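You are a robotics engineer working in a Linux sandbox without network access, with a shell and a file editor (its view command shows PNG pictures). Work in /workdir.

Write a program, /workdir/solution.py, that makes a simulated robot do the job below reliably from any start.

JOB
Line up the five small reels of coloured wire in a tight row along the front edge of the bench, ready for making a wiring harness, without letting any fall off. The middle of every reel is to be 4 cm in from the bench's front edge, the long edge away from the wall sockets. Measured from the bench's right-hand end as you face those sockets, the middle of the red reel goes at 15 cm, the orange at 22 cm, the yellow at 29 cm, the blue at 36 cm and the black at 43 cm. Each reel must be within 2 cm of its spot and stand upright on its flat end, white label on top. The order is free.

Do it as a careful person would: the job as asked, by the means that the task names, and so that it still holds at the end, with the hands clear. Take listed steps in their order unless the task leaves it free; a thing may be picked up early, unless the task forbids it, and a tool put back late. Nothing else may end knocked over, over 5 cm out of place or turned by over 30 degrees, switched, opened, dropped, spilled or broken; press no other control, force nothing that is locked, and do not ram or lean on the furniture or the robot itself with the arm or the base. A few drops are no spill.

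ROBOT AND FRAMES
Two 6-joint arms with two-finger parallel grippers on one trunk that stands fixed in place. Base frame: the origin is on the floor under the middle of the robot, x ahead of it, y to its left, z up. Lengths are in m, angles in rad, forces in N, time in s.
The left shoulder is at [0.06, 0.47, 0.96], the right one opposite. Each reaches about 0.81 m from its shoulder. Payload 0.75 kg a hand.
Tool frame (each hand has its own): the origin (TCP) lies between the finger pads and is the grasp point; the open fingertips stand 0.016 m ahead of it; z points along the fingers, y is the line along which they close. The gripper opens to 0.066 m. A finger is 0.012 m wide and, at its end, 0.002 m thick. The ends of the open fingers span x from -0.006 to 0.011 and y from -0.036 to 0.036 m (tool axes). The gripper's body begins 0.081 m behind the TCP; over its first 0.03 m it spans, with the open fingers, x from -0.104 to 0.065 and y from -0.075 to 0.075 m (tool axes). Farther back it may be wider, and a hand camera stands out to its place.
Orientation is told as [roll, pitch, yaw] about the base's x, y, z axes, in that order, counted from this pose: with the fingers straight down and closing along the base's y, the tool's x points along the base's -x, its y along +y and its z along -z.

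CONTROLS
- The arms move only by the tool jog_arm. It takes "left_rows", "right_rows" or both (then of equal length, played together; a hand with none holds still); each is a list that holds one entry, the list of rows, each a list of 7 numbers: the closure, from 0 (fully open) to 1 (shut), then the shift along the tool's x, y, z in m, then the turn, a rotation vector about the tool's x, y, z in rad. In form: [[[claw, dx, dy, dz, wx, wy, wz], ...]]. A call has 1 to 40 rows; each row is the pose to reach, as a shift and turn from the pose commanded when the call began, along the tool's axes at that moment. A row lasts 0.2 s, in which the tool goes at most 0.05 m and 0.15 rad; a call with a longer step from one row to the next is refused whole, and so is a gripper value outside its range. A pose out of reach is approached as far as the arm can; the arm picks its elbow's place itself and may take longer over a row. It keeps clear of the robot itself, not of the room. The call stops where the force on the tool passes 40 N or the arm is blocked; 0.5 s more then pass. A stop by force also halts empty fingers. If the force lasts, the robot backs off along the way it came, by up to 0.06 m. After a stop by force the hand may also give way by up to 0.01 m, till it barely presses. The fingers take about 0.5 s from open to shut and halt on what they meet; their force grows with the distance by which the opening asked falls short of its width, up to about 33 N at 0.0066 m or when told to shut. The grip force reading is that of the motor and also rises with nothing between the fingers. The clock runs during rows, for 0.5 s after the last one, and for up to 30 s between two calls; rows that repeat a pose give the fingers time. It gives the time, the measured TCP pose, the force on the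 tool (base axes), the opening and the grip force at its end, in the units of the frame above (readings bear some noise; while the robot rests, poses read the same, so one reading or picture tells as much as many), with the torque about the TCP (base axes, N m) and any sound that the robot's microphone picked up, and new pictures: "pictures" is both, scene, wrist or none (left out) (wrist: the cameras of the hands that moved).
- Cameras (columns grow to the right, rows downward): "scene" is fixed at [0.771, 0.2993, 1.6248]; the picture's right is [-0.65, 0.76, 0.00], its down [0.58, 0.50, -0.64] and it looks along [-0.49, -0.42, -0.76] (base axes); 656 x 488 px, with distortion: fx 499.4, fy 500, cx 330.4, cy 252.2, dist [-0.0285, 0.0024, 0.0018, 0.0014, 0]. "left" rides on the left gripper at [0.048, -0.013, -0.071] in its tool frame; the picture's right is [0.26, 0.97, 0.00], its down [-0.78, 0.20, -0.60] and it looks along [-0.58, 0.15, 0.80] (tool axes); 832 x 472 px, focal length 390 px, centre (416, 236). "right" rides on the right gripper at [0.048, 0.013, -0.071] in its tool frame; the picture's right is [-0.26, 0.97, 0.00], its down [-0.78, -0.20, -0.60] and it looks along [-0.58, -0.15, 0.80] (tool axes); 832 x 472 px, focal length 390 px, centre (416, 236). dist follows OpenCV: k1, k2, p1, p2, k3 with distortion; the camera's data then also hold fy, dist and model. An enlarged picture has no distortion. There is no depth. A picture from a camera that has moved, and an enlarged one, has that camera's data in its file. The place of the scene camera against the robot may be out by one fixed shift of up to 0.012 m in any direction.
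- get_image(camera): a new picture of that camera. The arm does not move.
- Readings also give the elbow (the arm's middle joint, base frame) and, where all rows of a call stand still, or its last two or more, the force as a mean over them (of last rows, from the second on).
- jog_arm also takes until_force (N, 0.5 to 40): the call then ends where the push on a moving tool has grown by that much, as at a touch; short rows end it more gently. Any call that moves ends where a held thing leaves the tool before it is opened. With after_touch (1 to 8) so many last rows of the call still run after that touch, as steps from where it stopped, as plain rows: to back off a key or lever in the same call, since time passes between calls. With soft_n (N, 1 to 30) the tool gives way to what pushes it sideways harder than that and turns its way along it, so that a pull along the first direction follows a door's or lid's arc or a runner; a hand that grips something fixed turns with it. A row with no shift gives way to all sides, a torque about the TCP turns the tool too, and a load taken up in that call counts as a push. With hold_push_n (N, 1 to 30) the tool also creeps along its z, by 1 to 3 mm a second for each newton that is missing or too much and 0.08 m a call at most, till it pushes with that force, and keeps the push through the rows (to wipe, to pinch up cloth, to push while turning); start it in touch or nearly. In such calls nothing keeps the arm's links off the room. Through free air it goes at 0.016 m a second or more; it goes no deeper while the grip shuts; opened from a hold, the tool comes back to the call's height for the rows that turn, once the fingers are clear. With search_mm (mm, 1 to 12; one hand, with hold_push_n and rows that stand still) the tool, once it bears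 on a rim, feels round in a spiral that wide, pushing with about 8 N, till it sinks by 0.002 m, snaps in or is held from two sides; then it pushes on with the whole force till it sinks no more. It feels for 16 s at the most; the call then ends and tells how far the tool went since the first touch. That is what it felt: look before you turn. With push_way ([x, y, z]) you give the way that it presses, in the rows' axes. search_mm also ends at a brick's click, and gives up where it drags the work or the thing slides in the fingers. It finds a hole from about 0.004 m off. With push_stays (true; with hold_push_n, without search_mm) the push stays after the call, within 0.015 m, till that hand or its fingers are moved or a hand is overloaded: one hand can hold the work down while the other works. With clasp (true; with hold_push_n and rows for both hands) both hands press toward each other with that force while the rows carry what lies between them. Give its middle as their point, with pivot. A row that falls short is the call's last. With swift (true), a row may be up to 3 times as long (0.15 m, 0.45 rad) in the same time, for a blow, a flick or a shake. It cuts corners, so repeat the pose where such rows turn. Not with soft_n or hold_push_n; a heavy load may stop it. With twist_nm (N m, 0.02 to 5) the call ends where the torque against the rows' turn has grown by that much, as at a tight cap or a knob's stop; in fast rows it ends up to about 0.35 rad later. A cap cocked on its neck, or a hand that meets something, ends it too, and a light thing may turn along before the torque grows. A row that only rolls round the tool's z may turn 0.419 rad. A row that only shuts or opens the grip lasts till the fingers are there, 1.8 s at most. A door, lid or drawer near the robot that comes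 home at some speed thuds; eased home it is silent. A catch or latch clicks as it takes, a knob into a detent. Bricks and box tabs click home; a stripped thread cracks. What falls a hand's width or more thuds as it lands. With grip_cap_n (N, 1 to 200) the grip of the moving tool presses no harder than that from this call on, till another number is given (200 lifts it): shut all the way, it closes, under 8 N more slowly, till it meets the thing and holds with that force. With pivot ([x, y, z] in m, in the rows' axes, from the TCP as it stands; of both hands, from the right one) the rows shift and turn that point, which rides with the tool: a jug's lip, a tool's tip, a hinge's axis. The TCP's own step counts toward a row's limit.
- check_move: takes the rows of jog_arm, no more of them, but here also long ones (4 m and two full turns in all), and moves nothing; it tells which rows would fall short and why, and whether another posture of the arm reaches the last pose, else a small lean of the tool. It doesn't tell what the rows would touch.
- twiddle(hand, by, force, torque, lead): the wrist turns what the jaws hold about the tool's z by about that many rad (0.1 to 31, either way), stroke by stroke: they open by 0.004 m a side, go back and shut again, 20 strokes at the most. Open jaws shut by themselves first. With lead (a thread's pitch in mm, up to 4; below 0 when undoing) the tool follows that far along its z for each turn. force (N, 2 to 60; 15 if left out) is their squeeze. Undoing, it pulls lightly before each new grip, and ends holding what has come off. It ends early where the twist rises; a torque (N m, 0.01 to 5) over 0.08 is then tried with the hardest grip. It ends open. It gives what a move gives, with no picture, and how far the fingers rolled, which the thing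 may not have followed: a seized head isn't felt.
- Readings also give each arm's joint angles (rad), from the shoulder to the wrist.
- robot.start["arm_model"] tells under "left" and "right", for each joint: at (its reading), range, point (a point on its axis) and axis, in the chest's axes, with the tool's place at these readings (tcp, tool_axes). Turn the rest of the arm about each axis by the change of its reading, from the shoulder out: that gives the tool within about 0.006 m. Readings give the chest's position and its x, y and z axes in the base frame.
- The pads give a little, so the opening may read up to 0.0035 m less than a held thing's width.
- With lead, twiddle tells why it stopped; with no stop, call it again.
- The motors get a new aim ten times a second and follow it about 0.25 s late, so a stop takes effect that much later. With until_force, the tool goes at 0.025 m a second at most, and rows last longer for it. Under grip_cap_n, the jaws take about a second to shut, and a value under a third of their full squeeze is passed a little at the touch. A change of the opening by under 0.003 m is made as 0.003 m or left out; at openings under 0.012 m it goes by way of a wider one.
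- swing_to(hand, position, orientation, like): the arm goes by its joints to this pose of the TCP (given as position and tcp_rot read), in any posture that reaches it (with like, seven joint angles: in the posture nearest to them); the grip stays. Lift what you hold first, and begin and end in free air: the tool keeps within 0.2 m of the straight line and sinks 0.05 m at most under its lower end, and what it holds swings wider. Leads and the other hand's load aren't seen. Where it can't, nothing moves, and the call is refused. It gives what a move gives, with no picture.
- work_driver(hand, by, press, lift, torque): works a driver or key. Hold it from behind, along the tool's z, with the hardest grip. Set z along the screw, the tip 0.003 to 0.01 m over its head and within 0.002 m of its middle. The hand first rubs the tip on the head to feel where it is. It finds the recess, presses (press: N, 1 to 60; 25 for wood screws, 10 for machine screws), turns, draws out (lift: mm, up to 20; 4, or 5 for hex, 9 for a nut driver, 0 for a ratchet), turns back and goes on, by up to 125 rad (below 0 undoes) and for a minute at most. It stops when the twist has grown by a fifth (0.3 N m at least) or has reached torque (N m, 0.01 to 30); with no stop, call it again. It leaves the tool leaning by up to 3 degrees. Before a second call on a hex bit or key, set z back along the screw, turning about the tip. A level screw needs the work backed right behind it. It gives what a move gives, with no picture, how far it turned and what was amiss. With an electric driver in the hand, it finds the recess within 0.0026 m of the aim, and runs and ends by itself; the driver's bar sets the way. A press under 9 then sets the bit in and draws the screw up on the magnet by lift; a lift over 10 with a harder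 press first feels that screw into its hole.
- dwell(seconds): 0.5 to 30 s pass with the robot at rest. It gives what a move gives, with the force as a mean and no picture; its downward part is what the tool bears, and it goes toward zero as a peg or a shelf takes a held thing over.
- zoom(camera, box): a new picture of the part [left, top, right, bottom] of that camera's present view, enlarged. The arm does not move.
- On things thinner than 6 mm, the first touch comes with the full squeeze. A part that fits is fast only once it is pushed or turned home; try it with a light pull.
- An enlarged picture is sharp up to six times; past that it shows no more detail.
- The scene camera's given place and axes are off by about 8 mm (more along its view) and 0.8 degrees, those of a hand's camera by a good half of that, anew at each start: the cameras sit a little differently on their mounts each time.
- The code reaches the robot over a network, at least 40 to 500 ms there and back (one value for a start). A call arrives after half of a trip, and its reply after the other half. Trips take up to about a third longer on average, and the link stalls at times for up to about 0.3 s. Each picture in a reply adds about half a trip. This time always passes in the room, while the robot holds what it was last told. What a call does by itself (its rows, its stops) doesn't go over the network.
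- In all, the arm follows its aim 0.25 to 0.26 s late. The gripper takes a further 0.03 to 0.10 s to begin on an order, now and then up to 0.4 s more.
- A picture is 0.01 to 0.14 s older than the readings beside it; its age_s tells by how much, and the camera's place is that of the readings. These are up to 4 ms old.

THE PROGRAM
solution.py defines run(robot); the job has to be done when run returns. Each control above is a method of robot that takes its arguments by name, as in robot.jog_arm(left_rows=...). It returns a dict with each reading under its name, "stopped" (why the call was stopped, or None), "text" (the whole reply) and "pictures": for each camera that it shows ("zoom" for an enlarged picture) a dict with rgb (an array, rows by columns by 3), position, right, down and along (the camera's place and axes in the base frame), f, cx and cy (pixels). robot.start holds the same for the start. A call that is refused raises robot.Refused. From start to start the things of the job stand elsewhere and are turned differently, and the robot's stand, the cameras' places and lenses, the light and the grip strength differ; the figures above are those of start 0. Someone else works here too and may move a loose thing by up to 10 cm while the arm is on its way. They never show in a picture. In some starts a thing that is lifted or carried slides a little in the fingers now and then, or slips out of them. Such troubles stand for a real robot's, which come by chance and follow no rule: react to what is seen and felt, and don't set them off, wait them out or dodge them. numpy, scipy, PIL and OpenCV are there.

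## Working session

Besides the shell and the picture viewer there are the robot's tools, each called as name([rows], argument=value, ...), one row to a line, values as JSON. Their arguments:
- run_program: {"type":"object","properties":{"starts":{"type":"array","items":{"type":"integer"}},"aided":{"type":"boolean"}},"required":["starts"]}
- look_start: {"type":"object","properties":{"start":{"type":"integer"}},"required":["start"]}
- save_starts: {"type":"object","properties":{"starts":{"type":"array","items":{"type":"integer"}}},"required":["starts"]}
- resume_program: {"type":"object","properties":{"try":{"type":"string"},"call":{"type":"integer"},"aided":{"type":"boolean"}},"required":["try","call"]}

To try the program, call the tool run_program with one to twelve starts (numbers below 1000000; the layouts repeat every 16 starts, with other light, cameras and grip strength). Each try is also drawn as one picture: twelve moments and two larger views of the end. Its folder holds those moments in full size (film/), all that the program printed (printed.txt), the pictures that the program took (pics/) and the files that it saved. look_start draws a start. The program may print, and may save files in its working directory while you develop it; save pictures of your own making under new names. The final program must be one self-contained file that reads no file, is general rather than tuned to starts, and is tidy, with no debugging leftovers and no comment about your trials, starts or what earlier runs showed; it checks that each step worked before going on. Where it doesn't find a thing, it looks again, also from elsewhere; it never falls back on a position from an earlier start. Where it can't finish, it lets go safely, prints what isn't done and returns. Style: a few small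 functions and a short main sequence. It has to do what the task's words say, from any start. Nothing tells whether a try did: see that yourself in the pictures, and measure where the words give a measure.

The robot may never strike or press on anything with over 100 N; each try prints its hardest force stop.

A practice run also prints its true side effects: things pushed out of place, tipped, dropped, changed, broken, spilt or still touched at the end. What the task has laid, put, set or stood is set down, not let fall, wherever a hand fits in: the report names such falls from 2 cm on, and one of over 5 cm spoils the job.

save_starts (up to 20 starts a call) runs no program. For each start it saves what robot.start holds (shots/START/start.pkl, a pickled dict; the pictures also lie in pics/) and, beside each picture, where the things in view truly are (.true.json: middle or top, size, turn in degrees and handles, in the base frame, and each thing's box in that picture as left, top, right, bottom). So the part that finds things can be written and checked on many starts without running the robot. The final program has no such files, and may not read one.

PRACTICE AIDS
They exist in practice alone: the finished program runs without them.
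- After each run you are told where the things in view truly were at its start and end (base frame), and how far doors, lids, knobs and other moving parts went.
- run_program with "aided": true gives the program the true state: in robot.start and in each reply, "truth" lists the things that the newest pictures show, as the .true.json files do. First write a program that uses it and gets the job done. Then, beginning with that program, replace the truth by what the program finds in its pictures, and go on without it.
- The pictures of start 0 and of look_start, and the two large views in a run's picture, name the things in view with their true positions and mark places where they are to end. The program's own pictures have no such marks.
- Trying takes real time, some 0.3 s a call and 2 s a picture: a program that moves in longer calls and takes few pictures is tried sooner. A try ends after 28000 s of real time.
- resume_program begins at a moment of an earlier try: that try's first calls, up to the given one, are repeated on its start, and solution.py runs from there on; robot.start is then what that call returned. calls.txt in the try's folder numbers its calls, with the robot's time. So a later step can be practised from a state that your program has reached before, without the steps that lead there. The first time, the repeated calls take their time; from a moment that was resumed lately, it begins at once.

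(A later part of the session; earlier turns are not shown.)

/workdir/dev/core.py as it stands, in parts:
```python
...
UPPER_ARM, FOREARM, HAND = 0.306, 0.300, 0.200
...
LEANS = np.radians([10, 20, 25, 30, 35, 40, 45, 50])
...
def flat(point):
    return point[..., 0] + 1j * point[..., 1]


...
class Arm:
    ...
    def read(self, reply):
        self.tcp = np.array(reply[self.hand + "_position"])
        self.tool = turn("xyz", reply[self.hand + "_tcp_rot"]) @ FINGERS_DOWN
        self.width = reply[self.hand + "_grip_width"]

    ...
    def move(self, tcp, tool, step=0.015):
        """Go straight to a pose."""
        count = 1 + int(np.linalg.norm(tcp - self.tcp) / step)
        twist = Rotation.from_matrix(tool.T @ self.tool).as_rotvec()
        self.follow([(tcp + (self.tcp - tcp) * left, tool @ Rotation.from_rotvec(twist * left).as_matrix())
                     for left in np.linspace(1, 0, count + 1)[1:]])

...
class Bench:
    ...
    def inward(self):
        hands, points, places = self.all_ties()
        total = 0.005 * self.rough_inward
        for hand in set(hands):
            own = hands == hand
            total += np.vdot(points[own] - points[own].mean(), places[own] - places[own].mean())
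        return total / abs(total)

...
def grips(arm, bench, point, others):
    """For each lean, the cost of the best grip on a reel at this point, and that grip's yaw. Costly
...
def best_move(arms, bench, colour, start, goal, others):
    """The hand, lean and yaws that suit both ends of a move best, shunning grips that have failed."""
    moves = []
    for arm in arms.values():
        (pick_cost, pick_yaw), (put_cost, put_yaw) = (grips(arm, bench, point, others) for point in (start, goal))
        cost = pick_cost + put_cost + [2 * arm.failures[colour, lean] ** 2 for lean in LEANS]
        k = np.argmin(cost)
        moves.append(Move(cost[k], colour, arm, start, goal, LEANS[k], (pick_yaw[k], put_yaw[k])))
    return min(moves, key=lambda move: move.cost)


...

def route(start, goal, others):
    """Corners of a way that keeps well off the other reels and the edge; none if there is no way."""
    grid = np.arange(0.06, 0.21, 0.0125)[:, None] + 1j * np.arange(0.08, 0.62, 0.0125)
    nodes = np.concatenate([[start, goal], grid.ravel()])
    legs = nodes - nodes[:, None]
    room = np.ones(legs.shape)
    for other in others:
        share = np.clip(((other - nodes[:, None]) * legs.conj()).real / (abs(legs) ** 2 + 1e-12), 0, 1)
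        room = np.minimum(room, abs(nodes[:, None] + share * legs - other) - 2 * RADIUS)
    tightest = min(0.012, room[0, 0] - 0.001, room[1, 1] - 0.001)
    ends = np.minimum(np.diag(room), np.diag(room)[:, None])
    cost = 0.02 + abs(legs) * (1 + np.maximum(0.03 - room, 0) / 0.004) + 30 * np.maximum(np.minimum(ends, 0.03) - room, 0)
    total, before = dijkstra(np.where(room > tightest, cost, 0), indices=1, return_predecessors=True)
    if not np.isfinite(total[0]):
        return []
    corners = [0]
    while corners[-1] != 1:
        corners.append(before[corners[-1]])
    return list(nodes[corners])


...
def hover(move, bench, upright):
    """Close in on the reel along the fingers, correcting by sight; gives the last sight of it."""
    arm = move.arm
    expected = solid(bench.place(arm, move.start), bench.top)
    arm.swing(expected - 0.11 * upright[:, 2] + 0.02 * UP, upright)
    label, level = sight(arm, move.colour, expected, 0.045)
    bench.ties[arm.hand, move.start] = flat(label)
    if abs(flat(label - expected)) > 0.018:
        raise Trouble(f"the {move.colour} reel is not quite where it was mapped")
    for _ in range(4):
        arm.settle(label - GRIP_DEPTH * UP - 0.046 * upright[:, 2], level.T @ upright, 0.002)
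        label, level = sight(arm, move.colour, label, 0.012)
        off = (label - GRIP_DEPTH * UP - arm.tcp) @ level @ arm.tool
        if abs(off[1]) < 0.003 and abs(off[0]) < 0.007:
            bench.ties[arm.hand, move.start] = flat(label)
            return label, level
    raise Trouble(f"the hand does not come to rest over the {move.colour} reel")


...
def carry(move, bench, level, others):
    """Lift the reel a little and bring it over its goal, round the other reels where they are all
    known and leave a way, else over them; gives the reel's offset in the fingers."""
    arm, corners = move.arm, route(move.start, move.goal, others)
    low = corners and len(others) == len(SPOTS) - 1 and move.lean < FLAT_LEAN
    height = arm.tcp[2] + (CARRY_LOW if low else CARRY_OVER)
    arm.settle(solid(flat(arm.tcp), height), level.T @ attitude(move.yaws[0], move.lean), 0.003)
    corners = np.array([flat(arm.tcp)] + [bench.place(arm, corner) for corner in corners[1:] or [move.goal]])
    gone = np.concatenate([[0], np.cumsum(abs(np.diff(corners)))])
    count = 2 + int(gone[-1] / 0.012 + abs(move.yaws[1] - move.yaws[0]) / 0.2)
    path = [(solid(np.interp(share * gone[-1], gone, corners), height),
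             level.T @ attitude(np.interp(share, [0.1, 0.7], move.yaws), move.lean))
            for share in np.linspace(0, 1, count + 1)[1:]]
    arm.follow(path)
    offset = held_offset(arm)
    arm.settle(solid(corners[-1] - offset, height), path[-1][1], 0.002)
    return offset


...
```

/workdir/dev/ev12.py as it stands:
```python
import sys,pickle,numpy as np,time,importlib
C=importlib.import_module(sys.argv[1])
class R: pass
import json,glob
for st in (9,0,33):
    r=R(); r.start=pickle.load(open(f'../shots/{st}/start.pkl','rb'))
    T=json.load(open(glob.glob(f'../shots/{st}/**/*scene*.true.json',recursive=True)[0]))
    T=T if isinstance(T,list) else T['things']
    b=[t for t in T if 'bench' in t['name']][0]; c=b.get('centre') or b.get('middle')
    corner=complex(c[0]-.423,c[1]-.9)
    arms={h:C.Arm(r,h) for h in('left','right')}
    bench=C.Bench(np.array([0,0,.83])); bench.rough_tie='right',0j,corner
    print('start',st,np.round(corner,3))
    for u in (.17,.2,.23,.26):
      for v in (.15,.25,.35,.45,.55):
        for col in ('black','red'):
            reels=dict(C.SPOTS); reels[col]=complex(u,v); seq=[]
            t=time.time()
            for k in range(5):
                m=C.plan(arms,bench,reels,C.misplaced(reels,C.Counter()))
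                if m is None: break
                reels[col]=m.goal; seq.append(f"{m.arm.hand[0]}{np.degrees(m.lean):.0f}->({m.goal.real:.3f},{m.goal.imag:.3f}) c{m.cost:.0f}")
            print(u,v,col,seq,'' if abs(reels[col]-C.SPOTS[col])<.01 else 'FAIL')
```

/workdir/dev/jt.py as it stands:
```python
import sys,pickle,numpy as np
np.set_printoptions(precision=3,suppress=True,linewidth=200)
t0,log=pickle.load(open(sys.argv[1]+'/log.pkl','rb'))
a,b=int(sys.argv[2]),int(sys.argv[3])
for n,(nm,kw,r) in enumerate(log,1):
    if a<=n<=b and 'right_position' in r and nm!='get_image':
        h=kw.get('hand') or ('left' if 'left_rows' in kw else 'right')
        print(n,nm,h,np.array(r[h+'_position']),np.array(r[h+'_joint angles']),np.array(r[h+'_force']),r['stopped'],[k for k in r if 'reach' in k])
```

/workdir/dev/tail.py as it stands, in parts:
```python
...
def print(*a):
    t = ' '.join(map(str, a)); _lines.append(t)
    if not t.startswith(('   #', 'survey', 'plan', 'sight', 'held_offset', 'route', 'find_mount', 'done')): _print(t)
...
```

```bash
cd /workdir; grep -n -B4 -A9 "the right arm stopped by test\|the left arm stopped by test" runs/015_start3/log.txt | cut -c1-230 | grep -v get_image | head -120; grep -n "limit" runs/015_start3/log.txt | cut -c1-200;  python3 - <<'E'
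import pickle
t0,log=pickle.load(open('/workdir/runs/015_start3/log.pkl','rb'))
for n,(nm,kw,r) in enumerate(log,1):
    if 'stops so far' in r: print(n,nm,r['stops so far'],r['stopped']); break
E
```

```text
25-   #19 t22.1 jog_arm 4 left p[0.4356 0.2205 0.835 ] r[ 0.014 -0.141 -0.599] F[ 0.3 -1.6 -9.5] w0.055  
26-   #20 t23.3 jog_arm 3 left p[0.4336 0.2241 0.8353] r[ 0.016 -0.136 -0.6  ] F[ 14.  -10.4  -6.5] w0.055  
27-   #21 t30.2 jog_arm 27 left p[0.3769 0.1423 0.8373] r[ 0.005 -0.147 -0.835] F[ 4.7 -6.   1.9] w0.0542 stopped by test 
28-   #22 t31.0 swing_to  left p[0.3761 0.1428 0.8373] r[ 0.005 -0.143 -0.834] F[-7.6  6.6 -2.9] w0.0542  
29:the left arm stopped by test
30-   #23 t33.2 jog_arm 8 left p[0.3822 0.1371 0.8365] r[ 0.007 -0.189 -0.834] F[-1.2 -0.2 28.1] w0.054  
31-   #24 t34.2 jog_arm 2 left p[0.3821 0.1367 0.8362] r[ 0.005 -0.188 -0.834] F[ 3.8 -3.2 -2.3] w0.054  
32-   #25 t36.0 jog_arm 3 left p[0.3822 0.1366 0.8364] r[ 0.005 -0.19  -0.834] F[-3.7  3.6 -0.4] w0.066  
33-   #26 t38.3 jog_arm 9 left p[0.3774 0.1413 0.8795] r[ 0.005 -0.188 -0.834] F[-1.6  1.2 -9.7] w0.066  
34-   #27 t40.1 jog_arm 6 left p[0.3734 0.1456 0.9609] r[ 0.005 -0.192 -0.834] F[-0.9  0.3 -9. ] w0.066  
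35-   #28 t41.5 swing_to  left p[0.2625 0.3465 1.0559] r[ 0.003  0.012 -0.405] F[ 9.4 -7.3  5.4] w0.066  
36-   #29 t43.1 swing_to  right p[ 0.2007 -0.1648  1.1586] r[-0.059 -0.143  0.264] F[ -3.4 -11.6 -10.9] w0.0655  
37-   #30 t44.6 jog_arm 3 right p[ 0.2009 -0.1634  1.1588] r[-0.056 -0.148  0.262] F[0.2 0.4 3.2] w0.0  
--
76-   #60 t87.7 jog_arm 3 right p[ 0.477  -0.2027  0.8218] r[ 0.016 -0.141  0.218] F[-3.8 -1.4  7. ] w0.0548  
77-   #61 t89.0 jog_arm 4 right p[ 0.478  -0.2017  0.8352] r[ 0.017 -0.145  0.22 ] F[ -0.4   0.9 -10.5] w0.0548  
78-   #62 t92.6 jog_arm 31 right p[ 0.48   -0.0957  0.8341] r[ 0.023 -0.145  0.644] F[ 0.3  0.2 -7.6] w0.0548 stopped by test 
79-   #63 t93.4 swing_to  right p[ 0.4803 -0.0954  0.8344] r[ 0.023 -0.146  0.646] F[-0.8 -1.1 -2.3] w0.0548  
80:the right arm stopped by test
81-   #64 t95.2 jog_arm 6 right p[ 0.481  -0.0951  0.8218] r[ 0.023 -0.153  0.646] F[ 7.1  6.5 14.1] w0.0548  
82-   #65 t95.9 jog_arm 1 right p[ 0.4811 -0.095   0.8219] r[ 0.023 -0.155  0.646] F[12.9 12.9  1.7] w0.0548  
83-   #66 t98.2 jog_arm 3 right p[ 0.4811 -0.0949  0.822 ] r[ 0.023 -0.155  0.646] F[-4.5 -3.3 -0.6] w0.0658  
84-   #67 t100.5 jog_arm 9 right p[ 0.4777 -0.0984  0.867 ] r[ 0.025 -0.155  0.646] F[-0.9  0.  -8.2] w0.0658  
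85-   #68 t102.3 jog_arm 6 right p[ 0.4743 -0.101   0.9486] r[ 0.026 -0.162  0.647] F[-0.9  0.1 -8.8] w0.0658  
86-   #69 t103.7 swing_to  right p[ 0.2044 -0.1567  1.1545] r[-0.061 -0.134  0.264] F[ 6.1 12.9  8.3] w0.0658  
87-   #70 t105.5 jog_arm 3 right p[ 0.2035 -0.1585  1.1541] r[-0.068 -0.132  0.264] F[ 2.4  4.8 -0.1] w0.0  
89-   #72 t107.8 jog_arm 3 right p[ 0.2036 -0.1582  1.1541] r[-0.068 -0.132  0.264] F[1.1 5.2 5.8] w0.0658  
--
129-   #103 t150.0 jog_arm 3 left p[0.384  0.1376 0.8202] r[ 0.016 -0.319 -0.819] F[-9.7  9.7  2.4] w0.054  
130-   #104 t151.4 jog_arm 4 left p[0.3838 0.1384 0.8327] r[ 0.016 -0.314 -0.82 ] F[ -2.    1.7 -10.6] w0.054  
131-   #105 t153.5 jog_arm 16 left p[0.3642 0.0833 0.836 ] r[ 0.014 -0.323 -0.944] F[-10.2  14.    0.7] w0.054 stopped by test 
132-   #106 t154.3 swing_to  left p[0.3643 0.083  0.8357] r[ 0.014 -0.319 -0.946] F[ 1.4  0.8 -2.5] w0.054  
133:the left arm stopped by test
134-   #107 t156.3 jog_arm 7 left p[0.3645 0.0826 0.8201] r[ 0.014 -0.323 -0.946] F[ 2.1 -2.2  8.6] w0.054  
135-   #108 t157.0 jog_arm 1 left p[0.3646 0.0825 0.8199] r[ 0.015 -0.324 -0.944] F[ 4.1 -5.2 -1.5] w0.054  
136-   #109 t159.2 jog_arm 3 left p[0.3648 0.0825 0.82  ] r[ 0.017 -0.325 -0.946] F[ 1.5 -1.9  1.6] w0.066  
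137-   #110 t161.4 jog_arm 8 left p[0.3569 0.0916 0.8623] r[ 0.014 -0.325 -0.942] F[ 10.7 -13.6  -5. ] w0.066  
138-   #111 t163.2 jog_arm 6 left p[0.3472 0.1013 0.9395] r[ 0.015 -0.327 -0.951] F[-1.8 -0.9 -9.4] w0.066  
139-   #112 t164.7 swing_to  left p[0.2635 0.3472 1.0557] r[ 0.005  0.01  -0.405] F[10.1 -6.7  5.4] w0.066  
140-   #113 t166.3 swing_to  right p[ 0.2022 -0.1656  1.1601] r[-0.05  -0.136  0.278] F[ -3.3 -11.7 -12.6] w0.066  
141-   #114 t167.8 jog_arm 3 right p[ 0.2015 -0.1645  1.161 ] r[-0.049 -0.14   0.272] F[ -4.4  -9.9 -11.2] w0.0  
--
154-   #123 t178.8 jog_arm 3 right p[ 0.4848 -0.0945  0.8214] r[ 0.028 -0.323  0.71 ] F[-7.7 -5.3  4. ] w0.0535  
155-   #124 t180.1 jog_arm 4 right p[ 0.4867 -0.0936  0.8367] r[ 0.024 -0.328  0.712] F[-0.2 -1.  -8.6] w0.0535  
156-   #125 t186.8 jog_arm 17 right p[ 0.3597 -0.0689  0.833 ] r[ 0.028 -0.326  0.958] F[3.8 3.4 0.5] w0.0535 stopped by test 
157-   #126 t187.6 swing_to  right p[ 0.3596 -0.069   0.833 ] r[ 0.029 -0.325  0.958] F[-1.2 -2.8 -3.2] w0.0535  
158:the right arm stopped by test
159-   #127 t189.4 jog_arm 6 right p[ 0.363  -0.0654  0.8328] r[ 0.024 -0.36   0.962] F[-3.5 -2.4 21.4] w0.0535  
160-   #128 t190.4 jog_arm 2 right p[ 0.363  -0.0654  0.8329] r[ 0.023 -0.36   0.963] F[-0.6 -1.1 -3.5] w0.0535  
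161-   #129 t191.7 jog_arm 3 right p[ 0.3623 -0.066   0.833 ] r[ 0.028 -0.354  0.963] F[-3.7 -3.4 -3.3] w0.0655  
162-   #130 t194.1 jog_arm 9 right p[ 0.3581 -0.0754  0.8752] r[ 0.03  -0.354  0.963] F[ 9.3 13.  -4.8] w0.0655  
163-   #131 t195.9 jog_arm 6 right p[ 0.351  -0.0886  0.9534] r[ 0.032 -0.359  0.965] F[ 0.   0.4 -8.8] w0.0655  
164-   #132 t197.7 swing_to  right p[ 0.2031 -0.1577  1.1494] r[-0.075 -0.127  0.269] F[ 2.6 -0.5 -8.1] w0.0655  
165-   #133 t199.3 jog_arm 3 right p[ 0.2025 -0.1582  1.1509] r[-0.075 -0.127  0.271] F[ 1.2  4.2 -2.3] w0.0  
167-   #135 t201.5 jog_arm 3 right p[ 0.2026 -0.158   1.1509] r[-0.075 -0.129  0.269] F[1.1 5.1 6.2] w0.066  
--
293-   #237 t350.0 jog_arm 4 left p[0.4664 0.1097 0.8301] r[ 0.018 -0.483 -0.733] F[ -2.8   1.9 -10.5] w0.0535  
294-   #238 t351.2 jog_arm 3 left p[0.4673 0.1108 0.8353] r[ 0.019 -0.49  -0.726] F[ 13.  -12.2  -8.1] w0.0535  
295-   #239 t357.4 jog_arm 32 left p[ 0.3866 -0.1274  0.8315] r[ 0.002 -0.478 -1.129] F[-17.5  29.3  -1.5] w0.0535 stopped by test 
296-   #240 t358.1 swing_to  left p[ 0.3868 -0.1268  0.8322] r[ 0.002 -0.477 -1.129] F[ 1.6 -2.   0.5] w0.0535  
297:the left arm stopped by test
298-   #241 t359.9 jog_arm 6 left p[ 0.3876 -0.127   0.8181] r[ 0.005 -0.482 -1.129] F[  7.9 -13.3   8.5] w0.0535  
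299-   #242 t361.3 jog_arm 4 left p[ 0.3884 -0.128   0.818 ] r[ 0.007 -0.489 -1.133] F[ 4.1 -6.7 12.8] w0.0535  
300-   #243 t362.2 jog_arm 2 left p[ 0.3885 -0.1285  0.8178] r[ 0.007 -0.494 -1.133] F[  5.6 -10.7  -0.6] w0.0535  
301-   #244 t364.0 jog_arm 3 left p[ 0.3881 -0.1282  0.8165] r[ 0.007 -0.494 -1.133] F[ 10.7 -20.1   0.6] w0.0655  
302-   #245 t366.2 jog_arm 8 left p[ 0.3786 -0.1101  0.8535] r[ 0.007 -0.494 -1.136] F[ 15.9 -29.1  -4. ] w0.0655  
303-   #246 t368.0 jog_arm 6 left p[ 0.369  -0.0927  0.9276] r[ 0.009 -0.49  -1.14 ] F[ 14.9 -27.1  -1. ] w0.0655  
304-   #247 t370.0 swing_to  left p[0.2631 0.347  1.0559] r[ 0.002  0.012 -0.408] F[ 9.5 -8.3  5.3] w0.0655  
305-   #248 t371.5 swing_to  right p[ 0.2011 -0.1642  1.1592] r[-0.054 -0.143  0.27 ] F[ -3.3 -12.2 -12.1] w0.066  
306-   #249 t373.1 jog_arm 3 right p[ 0.2011 -0.1621  1.1601] r[-0.054 -0.143  0.267] F[2.  0.7 2.8] w0.0  
239 jog_arm 1, the hardest at 40 N stopped by test
```

```bash
cd /workdir; grep -n "^plan" runs/015_start3/log.txt | cut -c1-150; python3 dev/jt.py runs/015_start3 236 247; python3 - <<'E'
import pickle,glob,numpy as np
rows=[]
for d in sorted(glob.glob('/workdir/runs/01*')):
    try: t0,log=pickle.load(open(d+'/log.pkl','rb'))
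    except Exception: continue
    for nm,kw,r in log:
        if nm=='jog_arm':
            h='left' if 'left_rows' in kw else 'right'
            rows.append((r[h+'_joint angles'][3],np.linalg.norm(r[h+'_force'])))
rows=np.array(rows)
for lo in np.arange(.6,1.6,.1):
    m=(rows[:,0]>=lo)&(rows[:,0]<lo+.1)
    if m.any(): print(round(lo,1),'span %.3f'%(0.606*np.cos((lo+.05-.2)/2)),m.sum(),np.percentile(rows[m,1],[50,90,100]).round(0))
for st in range(16):
    s=pickle.load(open(f'/workdir/shots/{st}/start.pkl','rb'))
    import json
    T=json.load(open(f'/workdir/shots/{st}/pics/000_scene.true.json'))['things']
    print(st,s['chest position'],s['arm_model']['left']['point'][1],[t['centre'] for t in T if 'bench' in t['name']])
E
```

```text
15:plan cost 0.7 blue left (130.4,570.3) -> (40.0,360.0) lean 10 yaws [-34.3039 -58.772 ]
42:plan cost 0.7 red right (173.8,253.8) -> (40.0,150.0) lean 10 yaws [41.7318 43.6014]
68:plan cost 0.8 yellow right (175.2,153.0) -> (40.0,290.0) lean 10 yaws [12.712  55.1504]
92:plan cost 1.4 red right (105.1,203.8) -> (40.0,150.0) lean 20 yaws [42.7221 43.4847]
119:plan cost 1.4 blue left (78.6,483.1) -> (40.0,360.0) lean 20 yaws [-46.7995 -58.7164]
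146:plan cost 1.4 yellow right (180.7,257.1) -> (40.0,290.0) lean 20 yaws [41.5324 55.2752]
174:plan cost 1.7 blue left (61.8,428.6) -> (40.0,360.0) lean 25 yaws [-52.3919 -58.6416]
203:plan cost 1.6 yellow left (60.1,284.9) -> (40.0,290.0) lean 20 yaws [-60.201  -71.6301]
229:plan cost 1.7 black left (170.5,349.4) -> (40.0,430.0) lean 25 yaws [-48.3404 -53.716 ]
253:plan cost 0.7 black left (55.5,436.8) -> (40.0,430.0) lean 10 yaws [-51.76   -53.7228]
283:plan cost 4.3 orange left (160.5,459.5) -> (40.0,220.0) lean 30 yaws [-41.3482 -64.482 ]
310:plan cost 0.8 orange right (84.4,219.3) -> (40.0,220.0) lean 10 yaws [65.8669 70.0568]
334:plan None
236 jog_arm left [0.466 0.112 0.819] [ 0.731  0.571  0.     1.667 -0.052  0.415  0.054] [-12.3  12.    3. ] None []
237 jog_arm left [0.466 0.11  0.83 ] [ 0.731  0.553  0.     1.649 -0.037  0.457  0.031] [ -2.8   1.9 -10.5] None []
238 jog_arm left [0.467 0.111 0.835] [ 0.731  0.541  0.     1.653 -0.051  0.457  0.049] [ 13.  -12.2  -8.1] None []
239 jog_arm left [ 0.387 -0.127  0.832] [ 1.061  1.073  0.     0.639  0.037  0.953 -0.08 ] [-17.5  29.3  -1.5] stopped by test []
240 swing_to left [ 0.387 -0.127  0.832] [ 1.061  1.073  0.     0.635  0.037  0.96  -0.082] [ 1.6 -2.   0.5] None []
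241 jog_arm left [ 0.388 -0.127  0.818] [ 1.061  1.087  0.     0.658  0.035  0.916 -0.082] [  7.9 -13.3   8.5] None []
242 jog_arm left [ 0.388 -0.128  0.818] [ 1.061  1.087  0.     0.66   0.033  0.908 -0.084] [ 4.1 -6.7 12.8] None []
243 jog_arm left [ 0.389 -0.129  0.818] [ 1.061  1.084  0.     0.667  0.033  0.899 -0.084] [  5.6 -10.7  -0.6] None []
244 jog_arm left [ 0.388 -0.128  0.817] [ 1.061  1.084  0.     0.674  0.033  0.892 -0.086] [ 10.7 -20.1   0.6] None []
245 jog_arm left [ 0.379 -0.11   0.854] [ 1.059  0.918  0.     0.873  0.038  0.859 -0.093] [ 15.9 -29.1  -4. ] None []
246 jog_arm left [ 0.369 -0.093  0.928] [ 1.059  0.759  0.     0.92   0.035  0.974 -0.091] [ 14.9 -27.1  -1. ] None []
247 swing_to left [0.263 0.347 1.056] [ 0.545 -0.394  0.     1.979  0.     1.569  0.134] [ 9.5 -8.3  5.3] None []
0.6 span 0.591 22 [16. 34. 36.]
0.7 span 0.583 26 [12. 33. 39.]
0.8 span 0.574 61 [12. 32. 34.]
0.9 span 0.564 89 [11. 30. 34.]
1.0 span 0.552 481 [11. 27. 34.]
1.1 span 0.539 430 [13. 25. 31.]
1.2 span 0.524 539 [ 9. 21. 28.]
1.3 span 0.509 261 [11. 22. 25.]
1.4 span 0.491 297 [10. 20. 23.]
1.5 span 0.473 255 [10. 18. 26.]
0 [-0.0001, 0.0, 0.9599] [0.06, 0.47, 0.0] [[0.773, 0.55, 0.4]]
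1 [-0.0001, -0.0002, 0.9601] [0.06, 0.47, 0.0] [[0.773, 0.55, 0.4]]
2 [-0.0003, -0.0, 0.9601] [0.06, 0.47, 0.0] [[0.723, 0.55, 0.4]]
3 [-0.0002, 0.0, 0.9601] [0.06, 0.47, 0.0] [[0.723, 0.55, 0.4]]
4 [-0.0001, 0.0, 0.9601] [0.06, 0.47, 0.0] [[0.723, 0.5, 0.4]]
5 [-0.0002, -0.0001, 0.9601] [0.06, 0.47, 0.0] [[0.773, 0.55, 0.4]]
6 [0.0001, -0.0, 0.9599] [0.06, 0.47, 0.0] [[0.723, 0.6, 0.4]]
7 [-0.0001, 0.0001, 0.9601] [0.06, 0.47, 0.0] [[0.723, 0.5, 0.4]]
8 [0.0001, 0.0002, 0.96] [0.06, 0.47, 0.0] [[0.773, 0.55, 0.4]]
9 [0.0, 0.0001, 0.96] [0.06, 0.47, 0.0] [[0.773, 0.55, 0.4]]
10 [0.0001, 0.0001, 0.96] [0.06, 0.47, 0.0] [[0.773, 0.6, 0.4]]
11 [-0.0001, 0.0001, 0.96] [0.06, 0.47, 0.0] [[0.773, 0.5, 0.4]]
12 [-0.0001, -0.0001, 0.96] [0.06, 0.47, 0.0] [[0.723, 0.55, 0.4]]
13 [0.0001, -0.0001, 0.9599] [0.06, 0.47, 0.0] [[0.723, 0.6, 0.4]]
14 [0.0001, -0.0001, 0.96] [0.06, 0.47, 0.0] [[0.673, 0.55, 0.4]]
15 [-0.0002, -0.0001, 0.9601] [0.06, 0.47, 0.0] [[0.773, 0.55, 0.4]]
```

```bash
cd /workdir/dev; python3 - <<'E'
s=open('core.py').read()
def rep(a,b,n=1):
    global s
    assert s.count(a)==n,(a,s.count(a))
    s=s.replace(a,b)
rep('''    """The hand, lean and yaws that suit both ends of a move best, shunning grips that have failed."""
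''','''    """The hand, lean and yaws that best suit both ends of a move and the way in behind the row,
    shunning grips that have failed."""
''')
rep('''        cost = pick_cost + put_cost + [2 * arm.failures[colour, lean] ** 2 for lean in LEANS]
''','''        way_in_cost, _ = grips(arm, bench, complex(max(goal.real, 0.1), goal.imag), [])
        cost = pick_cost + np.maximum(put_cost, way_in_cost) + [2 * arm.failures[colour, lean] ** 2 for lean in LEANS]
''')
rep('''def route(start, goal, others):
    """Corners of a way that keeps well off the other reels and the edge; none if there is no way."""
    grid = np.arange(0.06, 0.21, 0.0125)[:, None] + 1j * np.arange(0.08, 0.62, 0.0125)
    nodes = np.concatenate([[start, goal], grid.ravel()])
''','''def route(start, goal, others, shoulder=0, reach=np.inf):
    """Corners of a way that keeps well off the other reels and the edge, within reach of the
    shoulder; none if there is no way."""
    grid = np.arange(0.06, 0.21, 0.0125)[:, None] + 1j * np.arange(0.08, 0.62, 0.0125)
    nodes = np.concatenate([[start, goal], grid[abs(grid - shoulder) < reach]])
''')
rep('''    arm, corners = move.arm, route(move.start, move.goal, others)
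''','''    arm = move.arm
    shoulder = move.start + flat(arm.shoulder - arm.tcp) / bench.inward()
    corners = route(move.start, move.goal, others, shoulder, 0.57 + 0.8 * HAND * np.sin(move.lean))
''')
open('core.py','w').write(s)
E
sed -i 's/for st in (9,0,33)/for st in (9,3,14,10,4)/; s/for u in (.17,.2,.23,.26)/for u in (.16,.21,.25)/; s/for v in (.15,.25,.35,.45,.55)/for v in (.15,.35,.46)/; s/for col in (.black.,.red.)/for col in ("black","orange")/' ev12.py; python3 ev12.py core
```

```text
start 9 (0.35-0.35j)
0.16 0.15 black ['r30->(0.125,0.375) c6', 'l20->(0.040,0.430) c2'] 
0.16 0.15 orange ['r10->(0.040,0.220) c1'] 
0.16 0.35 black ['l30->(0.040,0.430) c3'] 
0.16 0.35 orange ['r30->(0.040,0.220) c3'] 
0.16 0.46 black ['l10->(0.040,0.430) c1'] 
0.16 0.46 orange ['l20->(0.125,0.375) c6', 'r30->(0.040,0.220) c3'] 
0.21 0.15 black ['r35->(0.040,0.430) c6'] 
0.21 0.15 orange ['r10->(0.040,0.220) c1'] 
0.21 0.35 black ['r40->(0.040,0.430) c8'] 
0.21 0.35 orange ['r35->(0.040,0.220) c10'] 
0.21 0.46 black ['l25->(0.040,0.430) c2'] 
0.21 0.46 orange ['l30->(0.125,0.325) c6', 'r20->(0.040,0.220) c2'] 
0.25 0.15 black ['r35->(0.040,0.430) c6'] 
0.25 0.15 orange ['r20->(0.040,0.220) c2'] 
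0.25 0.35 black ['l45->(0.040,0.430) c17'] 
0.25 0.35 orange ['r45->(0.200,0.150) c19', 'r10->(0.040,0.220) c1'] 
0.25 0.46 black ['l30->(0.040,0.430) c3'] 
0.25 0.46 orange ['l30->(0.125,0.325) c7', 'r20->(0.040,0.220) c2'] 
start 3 (0.3-0.35j)
0.16 0.15 black ['r30->(0.040,0.430) c3'] 
0.16 0.15 orange ['r10->(0.040,0.220) c1'] 
0.16 0.35 black ['l25->(0.040,0.430) c2'] 
0.16 0.35 orange ['r25->(0.040,0.220) c2'] 
0.16 0.46 black ['l10->(0.040,0.430) c1'] 
0.16 0.46 orange ['l10->(0.125,0.375) c5', 'r25->(0.040,0.220) c2'] 
0.21 0.15 black ['r30->(0.040,0.430) c2'] 
0.21 0.15 orange ['r10->(0.040,0.220) c1'] 
0.21 0.35 black ['l30->(0.040,0.430) c3'] 
0.21 0.35 orange ['r30->(0.040,0.220) c3'] 
0.21 0.46 black ['l10->(0.040,0.430) c1'] 
0.21 0.46 orange ['l25->(0.125,0.325) c5', 'r10->(0.040,0.220) c1'] 
0.25 0.15 black ['r30->(0.040,0.430) c2'] 
0.25 0.15 orange ['r10->(0.040,0.220) c1'] 
0.25 0.35 black ['r35->(0.040,0.430) c7'] 
0.25 0.35 orange ['r35->(0.040,0.220) c8'] 
0.25 0.46 black ['l20->(0.040,0.430) c1'] 
0.25 0.46 orange ['l25->(0.125,0.325) c5', 'r10->(0.040,0.220) c1'] 
start 14 (0.25-0.35j)
0.16 0.15 black ['r25->(0.040,0.430) c2'] 
0.16 0.15 orange ['r10->(0.040,0.220) c1'] 
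0.16 0.35 black ['l20->(0.040,0.430) c1'] 
0.16 0.35 orange ['r20->(0.040,0.220) c1'] 
0.16 0.46 black ['l10->(0.040,0.430) c1'] 
0.16 0.46 orange ['l20->(0.150,0.325) c4', 'r10->(0.040,0.220) c1'] 
0.21 0.15 black ['r25->(0.040,0.430) c2'] 
0.21 0.15 orange ['r10->(0.040,0.220) c1'] 
0.21 0.35 black ['l25->(0.040,0.430) c2'] 
0.21 0.35 orange ['r25->(0.040,0.220) c2'] 
0.21 0.46 black ['l10->(0.040,0.430) c1'] 
0.21 0.46 orange ['l20->(0.150,0.325) c4', 'r10->(0.040,0.220) c1'] 
0.25 0.15 black ['r25->(0.040,0.430) c2'] 
0.25 0.15 orange ['r10->(0.040,0.220) c1'] 
0.25 0.35 black ['r30->(0.040,0.430) c2'] 
0.25 0.35 orange ['r30->(0.040,0.220) c3'] 
0.25 0.46 black ['l10->(0.040,0.430) c1'] 
0.25 0.46 orange ['l20->(0.150,0.325) c4', 'r10->(0.040,0.220) c1'] 
start 10 (0.35-0.3j)
0.16 0.15 black ['r30->(0.125,0.325) c6', 'l20->(0.040,0.430) c2'] 
0.16 0.15 orange ['r10->(0.040,0.220) c1'] 
0.16 0.35 black ['l25->(0.040,0.430) c2'] 
0.16 0.35 orange ['l35->(0.040,0.220) c6'] 
0.16 0.46 black ['l10->(0.040,0.430) c1'] 
0.16 0.46 orange ['l30->(0.125,0.275) c6', 'r20->(0.040,0.220) c2'] 
0.21 0.15 black ['r30->(0.125,0.325) c6', 'l20->(0.040,0.430) c2'] 
0.21 0.15 orange ['r20->(0.040,0.220) c2'] 
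0.21 0.35 black ['l30->(0.040,0.430) c3'] 
0.21 0.35 orange ['l35->(0.040,0.220) c6'] 
0.21 0.46 black ['l20->(0.040,0.430) c1'] 
0.21 0.46 orange ['l35->(0.040,0.220) c6'] 
0.25 0.15 black ['r30->(0.125,0.325) c6', 'l20->(0.040,0.430) c2'] 
0.25 0.15 orange ['r25->(0.040,0.220) c2'] 
0.25 0.35 black ['l35->(0.040,0.430) c9'] 
0.25 0.35 orange ['l40->(0.040,0.220) c8'] 
0.25 0.46 black ['l25->(0.040,0.430) c2'] 
0.25 0.46 orange ['l35->(0.040,0.220) c6'] 
start 4 (0.3-0.4j)
0.16 0.15 black ['r20->(0.040,0.430) c1'] 
0.16 0.15 orange ['r10->(0.040,0.220) c1'] 
0.16 0.35 black ['r20->(0.040,0.430) c1'] 
0.16 0.35 orange ['r10->(0.040,0.220) c1'] 
0.16 0.46 black ['l10->(0.040,0.430) c1'] 
0.16 0.46 orange ['l25->(0.125,0.375) c5', 'r10->(0.040,0.220) c1'] 
0.21 0.15 black ['r20->(0.040,0.430) c1'] 
0.21 0.15 orange ['r10->(0.040,0.220) c1'] 
0.21 0.35 black ['r25->(0.040,0.430) c2'] 
0.21 0.35 orange ['r25->(0.040,0.220) c2'] 
0.21 0.46 black ['l20->(0.040,0.430) c1'] 
0.21 0.46 orange ['l25->(0.125,0.375) c5', 'r10->(0.040,0.220) c1'] 
0.25 0.15 black ['r20->(0.040,0.430) c1'] 
0.25 0.15 orange ['r10->(0.040,0.220) c1'] 
0.25 0.35 black ['r30->(0.040,0.430) c2'] 
0.25 0.35 orange ['r30->(0.040,0.220) c3'] 
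0.25 0.46 black ['l30->(0.040,0.430) c2'] 
0.25 0.46 orange ['l30->(0.125,0.375) c5', 'r10->(0.040,0.220) c1'] 
```

```bash
cd /workdir/dev; awk 'length>120{print FILENAME": "FNR": "length}' core.py; python3 -m pyflakes core.py 2>&1 | head; sed -n 308,455p core.py
```

```text
core.py: 398: 124
core.py: 507: 122
core.py: 558: 123
core.py: 594: 122
python3.13: No module named pyflakes


# ---------------------------------------------------------------- arms

class Arm:
    """One arm. Its first three joints stick within a dead band, which moves take up beforehand."""

    def __init__(self, robot, hand):
        self.robot, self.hand, self.grip = robot, hand, OPEN
        self.shoulder = np.add(robot.start["chest position"], robot.start["arm_model"][hand]["point"][1])
        self.mount_shift, self.failures = np.zeros(3), Counter()
        self.read(robot.start)
        self.command = self.tcp, self.tool

    def read(self, reply):
        self.tcp = np.array(reply[self.hand + "_position"])
        self.tool = turn("xyz", reply[self.hand + "_tcp_rot"]) @ FINGERS_DOWN
        self.width = reply[self.hand + "_grip_width"]

    def joints(self, tcp, tool):
        """Waist, shoulder and elbow angles for a pose."""
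        wrist = tcp - HAND * tool[:, 2] - self.shoulder
        span = min(np.linalg.norm(wrist), UPPER_ARM + FOREARM - 0.005)
        rise = np.arccos((UPPER_ARM ** 2 + span ** 2 - FOREARM ** 2) / (2 * UPPER_ARM * span))
        bend = np.arccos((span ** 2 - UPPER_ARM ** 2 - FOREARM ** 2) / (2 * UPPER_ARM * FOREARM))
        return np.array([np.angle(flat(wrist)), -rise - np.arctan2(wrist[2], abs(flat(wrist))), bend])

    @staticmethod
    def dead_band(joints):
        """Middle and half width of the lead of the command over each joint at rest."""
        out = UPPER_ARM * np.cos(joints[1]) + FOREARM * np.cos(joints[1] + joints[2])
        return np.array([0, -0.0525 * out, -0.0065]), np.array([0.003, 0.0425 * out, 0.0095])

    def aim(self, joints, tool, pull):
        """The command for these joints, with each at pull (-1 to 1) within its dead band."""
        middle, half = self.dead_band(joints)
        lead = middle + half * pull
        waist, shoulder, elbow = joints + lead
        wrist = turn("ZY", [waist, shoulder]) @ ([UPPER_ARM, 0, 0] + turn("y", elbow) @ [FOREARM, 0, 0])
        tool = turn("ZYZ", [waist, lead[1] + lead[2], -joints[0]]) @ tool
        return self.shoulder + wrist + HAND * tool[:, 2], tool

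    def at_ease(self):
        """The command that keeps the arm where it is without pressing."""
        return self.aim(self.joints(self.tcp, self.tool), self.tool, np.zeros(3))

    def play(self, rows):
        """Play rows. Where they break off the command is unknown, so a swing on the spot sets it anew."""
        held = self.holds_reel()
        reply = self.robot.jog_arm(**{self.hand + "_rows": [rows]})
        self.read(reply)
        if held and not self.holds_reel():
            fault = "lost the reel"
        elif reply["stopped"] or "out of reach" in reply["text"]:
            fault = reply["stopped"] or "fell short of a pose"
        else:
            return
        self.command = self.at_ease()
        self.swing(*self.command, reply[self.hand + "_joint angles"])
        raise Trouble(f"the {self.hand} arm {fault}")

    def send(self, commands):
        """Play commanded poses, in rows short enough for the arm."""
        poses = [self.command]
        for tcp, tool in commands:
            last_tcp, last_tool = poses[-1]
            twist = Rotation.from_matrix(last_tool.T @ tool).as_rotvec()
            count = 1 + int(max(np.linalg.norm(tcp - last_tcp) / 0.03, np.linalg.norm(twist) / 0.12))
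            poses += [(last_tcp + (tcp - last_tcp) * k / count,
                       last_tool @ Rotation.from_rotvec(twist * k / count).as_matrix()) for k in range(1, count + 1)]
        for first in range(1, len(poses), 40):
            base_tcp, base_tool = self.command
            rows = [[self.grip, *((tcp - base_tcp) @ base_tool).tolist(),
                     *Rotation.from_matrix(base_tool.T @ tool).as_rotvec().tolist()]
                    for tcp, tool in poses[first:first + 40]]
            self.play(rows)
            self.command = poses[first + len(rows) - 1]

    def follow(self, path):
        """Lead the TCP through closely spaced poses."""
        joints, aimed = self.joints(self.tcp, self.tool), self.joints(*self.command)
        middle, half = self.dead_band(joints)
        pull = np.clip((aimed - joints - middle) / half, -1.4, 1.4)
        sag = aimed - joints
        tool = turn("ZYZ", [joints[0], -sag[1] - sag[2], -aimed[0]]) @ self.command[1]
        wrist_error = tool.T @ self.tool
        commands = []
        for tcp, next_tool in path:
            next_joints = self.joints(tcp, next_tool @ wrist_error)
            step = next_joints - joints
            next_pull = np.where(step > 0.001, np.maximum(pull, 0.9), np.where(step < -0.001, np.minimum(pull, -0.9), pull))
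            if (next_pull != pull).any():
                commands.append(self.aim(joints, tool, next_pull))
            joints, tool, pull = next_joints, next_tool, next_pull
            commands.append(self.aim(joints, tool, pull))
        self.send(commands + commands[-1:])

    def move(self, tcp, tool, step=0.015):
        """Go straight to a pose."""
        count = 1 + int(np.linalg.norm(tcp - self.tcp) / step)
        twist = Rotation.from_matrix(tool.T @ self.tool).as_rotvec()
        self.follow([(tcp + (self.tcp - tcp) * left, tool @ Rotation.from_rotvec(twist * left).as_matrix())
                     for left in np.linspace(1, 0, count + 1)[1:]])

    def settle(self, tcp, tool, within):
        for _ in range(4):
            if np.linalg.norm(tcp - self.tcp) < within:
                return
            self.move(tcp, tool)

    def swing(self, tcp, tool, posture=None):
        """Go to a pose through free air, in the posture of the start unless another is given."""
        try:
            reply = self.robot.swing_to(hand=self.hand, position=tcp.tolist(),
                                        orientation=Rotation.from_matrix(tool @ FINGERS_DOWN).as_euler("xyz").tolist(),
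                                        like=posture or self.robot.start[self.hand + "_joint angles"])
        except self.robot.Refused as refusal:
            raise Trouble(f"the {self.hand} arm cannot get there: {refusal}") from refusal
        self.read(reply)
        self.command = self.at_ease() if reply["stopped"] else (tcp, tool)
        if reply["stopped"]:
            raise Trouble(f"the {self.hand} arm was stopped: {reply['stopped']}")

    def park(self):
        inward = -np.sign(self.shoulder[1])
        tcp = self.shoulder + [0.20, 0.12 * inward, 0.10]
        if np.linalg.norm(tcp - self.tcp) > 0.03:
            self.swing(tcp, attitude(0.4 * inward, 0))

    def set_grip(self, grip):
        self.grip = grip
        self.send([self.command] * 3)

    def holds_reel(self):
        return self.grip == SHUT and abs(self.width - 2 * RADIUS) < 0.007

    def shot(self):
        reply = self.robot.get_image(camera=self.hand)
        return reply["pictures"][self.hand], self.tcp, self.tool

    def look(self):
        picture, tcp, tool = self.shot()
        return View(picture, tcp, tool @ self.mount_shift, self.holds_reel())

    def calibrate(self):
        """Find where the camera sits against the fingers, over several backgrounds."""
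        shots = [(self.robot.start["pictures"][self.hand], self.tcp, self.tool)]
        inward = -np.sign(self.shoulder[1])
```

```bash
cd /workdir/dev; sed -n 520,830p core.py
```

```text
def survey(arms, bench):
    """Map the reels from above, with the fingers shut and open and from several places."""
    arms["left"].park()
    arm, reels = arms["right"], {}
    for point, lean in LOOKS:
        tool = bench.level.T @ turn("ZYZ", [np.angle(bench.inward()), -lean, 0.26]) @ FINGERS_DOWN
        try:
            arm.swing(solid(bench.place(arm, point), bench.top + 0.335), tool)
        except Trouble as trouble:
            print(trouble)
            continue
        for grip in (SHUT, OPEN):
            arm.set_grip(grip)
            if len(reels) < len(SPOTS):
                reels.update(map_view(arm.look(), arm, bench, reels))
        if len(reels) == len(SPOTS):
            break
    return reels


# ---------------------------------------------------------------- planning

def grips(arm, bench, point, others):
    """For each lean, the cost of the best grip on a reel at this point, and that grip's yaw. Costly
    are a stretched elbow, a straight wrist, and fingers or gripper near another reel."""
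    out = bench.place(arm, point) - flat(arm.shoulder)
    swivel, lean = np.radians(np.arange(-70, 71, 10)), LEANS[:, None]
    heading = out / abs(out) * np.exp(1j * swivel)
    wrist, rise = out - HAND * np.sin(lean) * heading, bench.top + HAND * np.cos(lean) - arm.shoulder[2]
    span = np.hypot(abs(wrist), rise)
    forearm_slope = np.arccos(np.minimum(span / (UPPER_ARM + FOREARM), 1)) - np.arctan2(rise, abs(wrist))
    wrist_bend = np.arctan2(1, np.tan(lean) * np.cos(np.angle(heading / wrist))) - forearm_slope
    cost = 2 * lean + 12 * np.maximum(lean - 0.55, 0) + swivel ** 2 * (0.3 + 6 * lean ** 2)
    cost = cost + (np.maximum(span - 0.54, 0) / 0.015) ** 2 + (np.maximum(0.33 - wrist_bend, 0) / 0.06) ** 2
    cost = np.where(span < 0.582, cost, np.inf)
    body = np.where(lean > FLAT_LEAN, 0.05, -1)
    for offset, radius in ((0.037j - 0.005, 0.012), (-0.037j - 0.005, 0.012), (0.03j - 0.11, body), (-0.03j - 0.11, body)):
        part = point + offset * heading / bench.inward()
        for other in others:
            cost = cost + (np.maximum(0.02 - (abs(part - other) - RADIUS - radius), 0) / 0.008) ** 2
    return cost.min(1), np.angle(heading)[cost.argmin(1)]


def best_move(arms, bench, colour, start, goal, others):
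    """The hand, lean and yaws that best suit both ends of a move and the way in behind the row,
    shunning grips that have failed."""
    moves = []
    for arm in arms.values():
        (pick_cost, pick_yaw), (put_cost, put_yaw) = (grips(arm, bench, point, others) for point in (start, goal))
        way_in_cost, _ = grips(arm, bench, complex(max(goal.real, 0.1), goal.imag), [])
        cost = pick_cost + np.maximum(put_cost, way_in_cost) + [2 * arm.failures[colour, lean] ** 2 for lean in LEANS]
        k = np.argmin(cost)
        moves.append(Move(cost[k], colour, arm, start, goal, LEANS[k], (pick_yaw[k], put_yaw[k])))
    return min(moves, key=lambda move: move.cost)


def room_at(point, others):
    return min((abs(point - other) for other in others), default=1) - 2 * RADIUS


def route(start, goal, others, shoulder=0, reach=np.inf):
    """Corners of a way that keeps well off the other reels and the edge, within reach of the
    shoulder; none if there is no way."""
    grid = np.arange(0.06, 0.21, 0.0125)[:, None] + 1j * np.arange(0.08, 0.62, 0.0125)
    nodes = np.concatenate([[start, goal], grid[abs(grid - shoulder) < reach]])
    legs = nodes - nodes[:, None]
    room = np.ones(legs.shape)
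    for other in others:
        share = np.clip(((other - nodes[:, None]) * legs.conj()).real / (abs(legs) ** 2 + 1e-12), 0, 1)
        room = np.minimum(room, abs(nodes[:, None] + share * legs - other) - 2 * RADIUS)
    tightest = min(0.012, room[0, 0] - 0.001, room[1, 1] - 0.001)
    ends = np.minimum(np.diag(room), np.diag(room)[:, None])
    cost = 0.02 + abs(legs) * (1 + np.maximum(0.03 - room, 0) / 0.004) + 30 * np.maximum(np.minimum(ends, 0.03) - room, 0)
    total, before = dijkstra(np.where(room > tightest, cost, 0), indices=1, return_predecessors=True)
    if not np.isfinite(total[0]):
        return []
    corners = [0]
    while corners[-1] != 1:
        corners.append(before[corners[-1]])
    return list(nodes[corners])


def moves_of(arms, bench, reels, colour):
    """The moves that bring a reel on: to its spot, or to a free stop from which the other arm can
    go on or which clears another reel's spot."""
    start, spot = reels[colour], SPOTS[colour]
    others = [point for name, point in reels.items() if name != colour]
    goal = max(spot + 0.002j * np.array([0, 1, -1, 2, -2]), key=lambda point: min(room_at(point, others), 0.011))
    free = room_at(goal, others) > 0.006
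    if not free and room_at(start, [point for name, point in SPOTS.items() if name != colour]) > 0.014:
        return
    hindrance = 20 if not free else 0 if route(start, goal, others) else 10
    if free:
        move = best_move(arms, bench, colour, start, goal, others)
        yield move._replace(cost=move.cost + hindrance)
    for stop in STOPS:
        if room_at(stop, others) > 0.03 and abs(stop - start) > 0.03:
            first = best_move(arms, bench, colour, start, stop, others)
            second = best_move(arms, bench, colour, stop, spot, others if free else [])
            yield first._replace(cost=first.cost + second.cost + hindrance + 2)


def plan(arms, bench, reels, wanted):
    """The easiest next move of one of the wanted reels, or None."""
    moves = [move for colour in wanted for move in moves_of(arms, bench, reels, colour) if np.isfinite(move.cost)]
    return min(moves, key=lambda move: move.cost, default=None)


# ---------------------------------------------------------------- moving a reel

def sight(arm, colour, expected, within):
    """The middle of the label near where it is expected, and the levelling turn of that view."""
    view = arm.look()
    for label in view.labels:
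        if np.linalg.norm(label - expected) < within and view.wire_colour(label) in (colour, None):
            return label, view.level
    raise Trouble(f"the {colour} reel is not where it was")


def hover(move, bench, upright):
    """Close in on the reel along the fingers, correcting by sight; gives the last sight of it."""
    arm = move.arm
    expected = solid(bench.place(arm, move.start), bench.top)
    arm.swing(expected - 0.11 * upright[:, 2] + 0.02 * UP, upright)
    label, level = sight(arm, move.colour, expected, 0.045)
    bench.ties[arm.hand, move.start] = flat(label)
    if abs(flat(label - expected)) > 0.018:
        raise Trouble(f"the {move.colour} reel is not quite where it was mapped")
    for _ in range(4):
        arm.settle(label - GRIP_DEPTH * UP - 0.046 * upright[:, 2], level.T @ upright, 0.002)
        label, level = sight(arm, move.colour, label, 0.012)
        off = (label - GRIP_DEPTH * UP - arm.tcp) @ level @ arm.tool
        if abs(off[1]) < 0.003 and abs(off[0]) < 0.007:
            bench.ties[arm.hand, move.start] = flat(label)
            return label, level
    raise Trouble(f"the hand does not come to rest over the {move.colour} reel")


def pick(move, bench):
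    """Grip the reel by its flanges; gives the turn that levels the hand."""
    arm, upright = move.arm, attitude(move.yaws[0], move.lean)
    label, level = hover(move, bench, upright)
    tcp = label - GRIP_DEPTH * UP
    arm.move(tcp, level.T @ upright, step=0.008)
    arm.settle(tcp, level.T @ upright, 0.003)
    if np.linalg.norm(tcp - arm.tcp) > 0.007:
        raise Trouble(f"the fingers do not get down beside the {move.colour} reel")
    arm.set_grip(SHUT)
    if not arm.holds_reel():
        raise Trouble(f"the fingers closed to {arm.width:.3f} m, not on the {move.colour} reel")
    return level


def held_offset(arm):
    """From the TCP to the middle of the held reel's label, seen from above; zero where it does not show."""
    offsets = [label - arm.tcp for label in arm.look().labels]
    return next((flat(offset) for offset in offsets if np.linalg.norm(offset) < 0.025), 0)


def carry(move, bench, level, others):
    """Lift the reel a little and bring it over its goal, round the other reels where they are all
    known and leave a way, else over them; gives the reel's offset in the fingers."""
    arm = move.arm
    shoulder = move.start + flat(arm.shoulder - arm.tcp) / bench.inward()
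    corners = route(move.start, move.goal, others, shoulder, 0.57 + 0.8 * HAND * np.sin(move.lean))
    low = corners and len(others) == len(SPOTS) - 1 and move.lean < FLAT_LEAN
    height = arm.tcp[2] + (CARRY_LOW if low else CARRY_OVER)
    arm.settle(solid(flat(arm.tcp), height), level.T @ attitude(move.yaws[0], move.lean), 0.003)
    corners = np.array([flat(arm.tcp)] + [bench.place(arm, corner) for corner in corners[1:] or [move.goal]])
    gone = np.concatenate([[0], np.cumsum(abs(np.diff(corners)))])
    count = 2 + int(gone[-1] / 0.012 + abs(move.yaws[1] - move.yaws[0]) / 0.2)
    path = [(solid(np.interp(share * gone[-1], gone, corners), height),
             level.T @ attitude(np.interp(share, [0.1, 0.7], move.yaws), move.lean))
            for share in np.linspace(0, 1, count + 1)[1:]]
    arm.follow(path)
    offset = held_offset(arm)
    arm.settle(solid(corners[-1] - offset, height), path[-1][1], 0.002)
    return offset


def set_down(arm, height):
    """Lower the held reel till the bench stops it, with the TCP at about this height, and stop pressing."""
    aim, tool = solid(flat(arm.tcp), min(height, arm.tcp[2]) - 0.006), arm.tool
    for _ in range(5):
        arm.move(aim, tool, step=0.005)
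        if arm.tcp[2] > height + 0.02:
            raise Trouble("the reel meets something above the bench")
        if arm.tcp[2] - aim[2] > 0.004:
            return arm.send([arm.at_ease()])
        aim = solid(flat(aim), arm.tcp[2] - 0.007)
    raise Trouble("the reel does not meet the bench")


def withdraw(arm):
    """Open the fingers and draw them back along their length, then upward."""
    arm.set_grip(OPEN)
    tool = arm.tool
    arm.move(arm.tcp - 0.035 * tool[:, 2] + 0.01 * UP, tool, step=0.008)
    arm.move(arm.tcp - 0.04 * tool[:, 2] + 0.04 * UP, tool, step=0.025)


def recover(move, bench, others):
    """Set down a reel that is still held, right there or else where it came from, and get the hand clear."""
    arm, height = move.arm, bench.top - GRIP_DEPTH
    taken = [bench.place(arm, point) for point in others]
    for attempt in range(5):
        try:
            if arm.holds_reel():
                if arm.tcp[2] > height + 0.02 and (attempt % 2 or room_at(flat(arm.tcp), taken) < 0.006):
                    for place in (flat(arm.tcp), bench.place(arm, move.start)):
                        arm.move(solid(place, height + CARRY_OVER), arm.tool)
                set_down(arm, height)
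            if arm.tcp[2] < bench.top + 0.06:
                withdraw(arm)
            return
        except Trouble as trouble:
            print(trouble)
    if arm.tcp[2] < height + 0.02:
        withdraw(arm)
    raise Trouble(f"the {arm.hand} arm keeps being stopped")


def move_reel(arms, bench, reels, move):
    """Do one move; gives the place at which the arm read the reel when it let go, or None."""
    others = [point for colour, point in reels.items() if colour != move.colour]
    for arm in arms.values():
        if arm is not move.arm:
            arm.park()
    try:
        level = pick(move, bench)
        height = move.arm.tcp[2]
        offset = carry(move, bench, level, others)
        set_down(move.arm, height)
        place = flat(move.arm.tcp) + offset
        withdraw(move.arm)
        return place
    except Trouble as trouble:
        print(trouble)
        move.arm.failures[move.colour, move.lean] += 1
        recover(move, bench, others)
        return None


def misplaced(reels, placings):
    """The reels that are off their spots, and those that crowd the spots of these."""
    off = [colour for colour, point in reels.items()
           if abs(point - SPOTS[colour]) > (NEAT if placings[colour] < 2 else GOOD_ENOUGH)]
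    return [colour for colour, point in reels.items()
            if colour in off or room_at(point, [SPOTS[other] for other in off]) < 0.007]


def line_up(arms, bench):
    """Map, move one reel, and again, till all are on their spots; gives the last map."""
    reels, placings = survey(arms, bench), Counter()
    for _ in range(MAX_MOVES):
        move = plan(arms, bench, reels, misplaced(reels, placings))
        if move is None:
            break
        place = move_reel(arms, bench, reels, move)
        reels = survey(arms, bench)
        point = reels.get(move.colour, np.inf)
        if place is not None and abs(point - move.goal) < ALLOWED:
            bench.ties[move.arm.hand, point] = place
            placings[move.colour] += abs(move.goal - SPOTS[move.colour]) < NEAT
        elif abs(point - move.start) > 0.005:
            bench.ties.pop((move.arm.hand, move.start), None)
    return reels


def report(reels):
    for colour, spot in SPOTS.items():
        if colour not in reels:
            print(f"NOT DONE: the {colour} reel was not seen standing on the bench")
        else:
            off = abs(reels[colour] - spot)
            print(f"{'done' if off < ALLOWED else 'NOT DONE'}: the {colour} reel is {off * 1000:.0f} mm from its spot")


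def run(robot):
    arms = {hand: Arm(robot, hand) for hand in ("left", "right")}
    try:
        for arm in arms.values():
            arm.calibrate()
        report(line_up(arms, Bench(rough_middle(robot))))
    except Trouble as trouble:
        print(f"NOT DONE: the row is not finished, since {trouble}")
```

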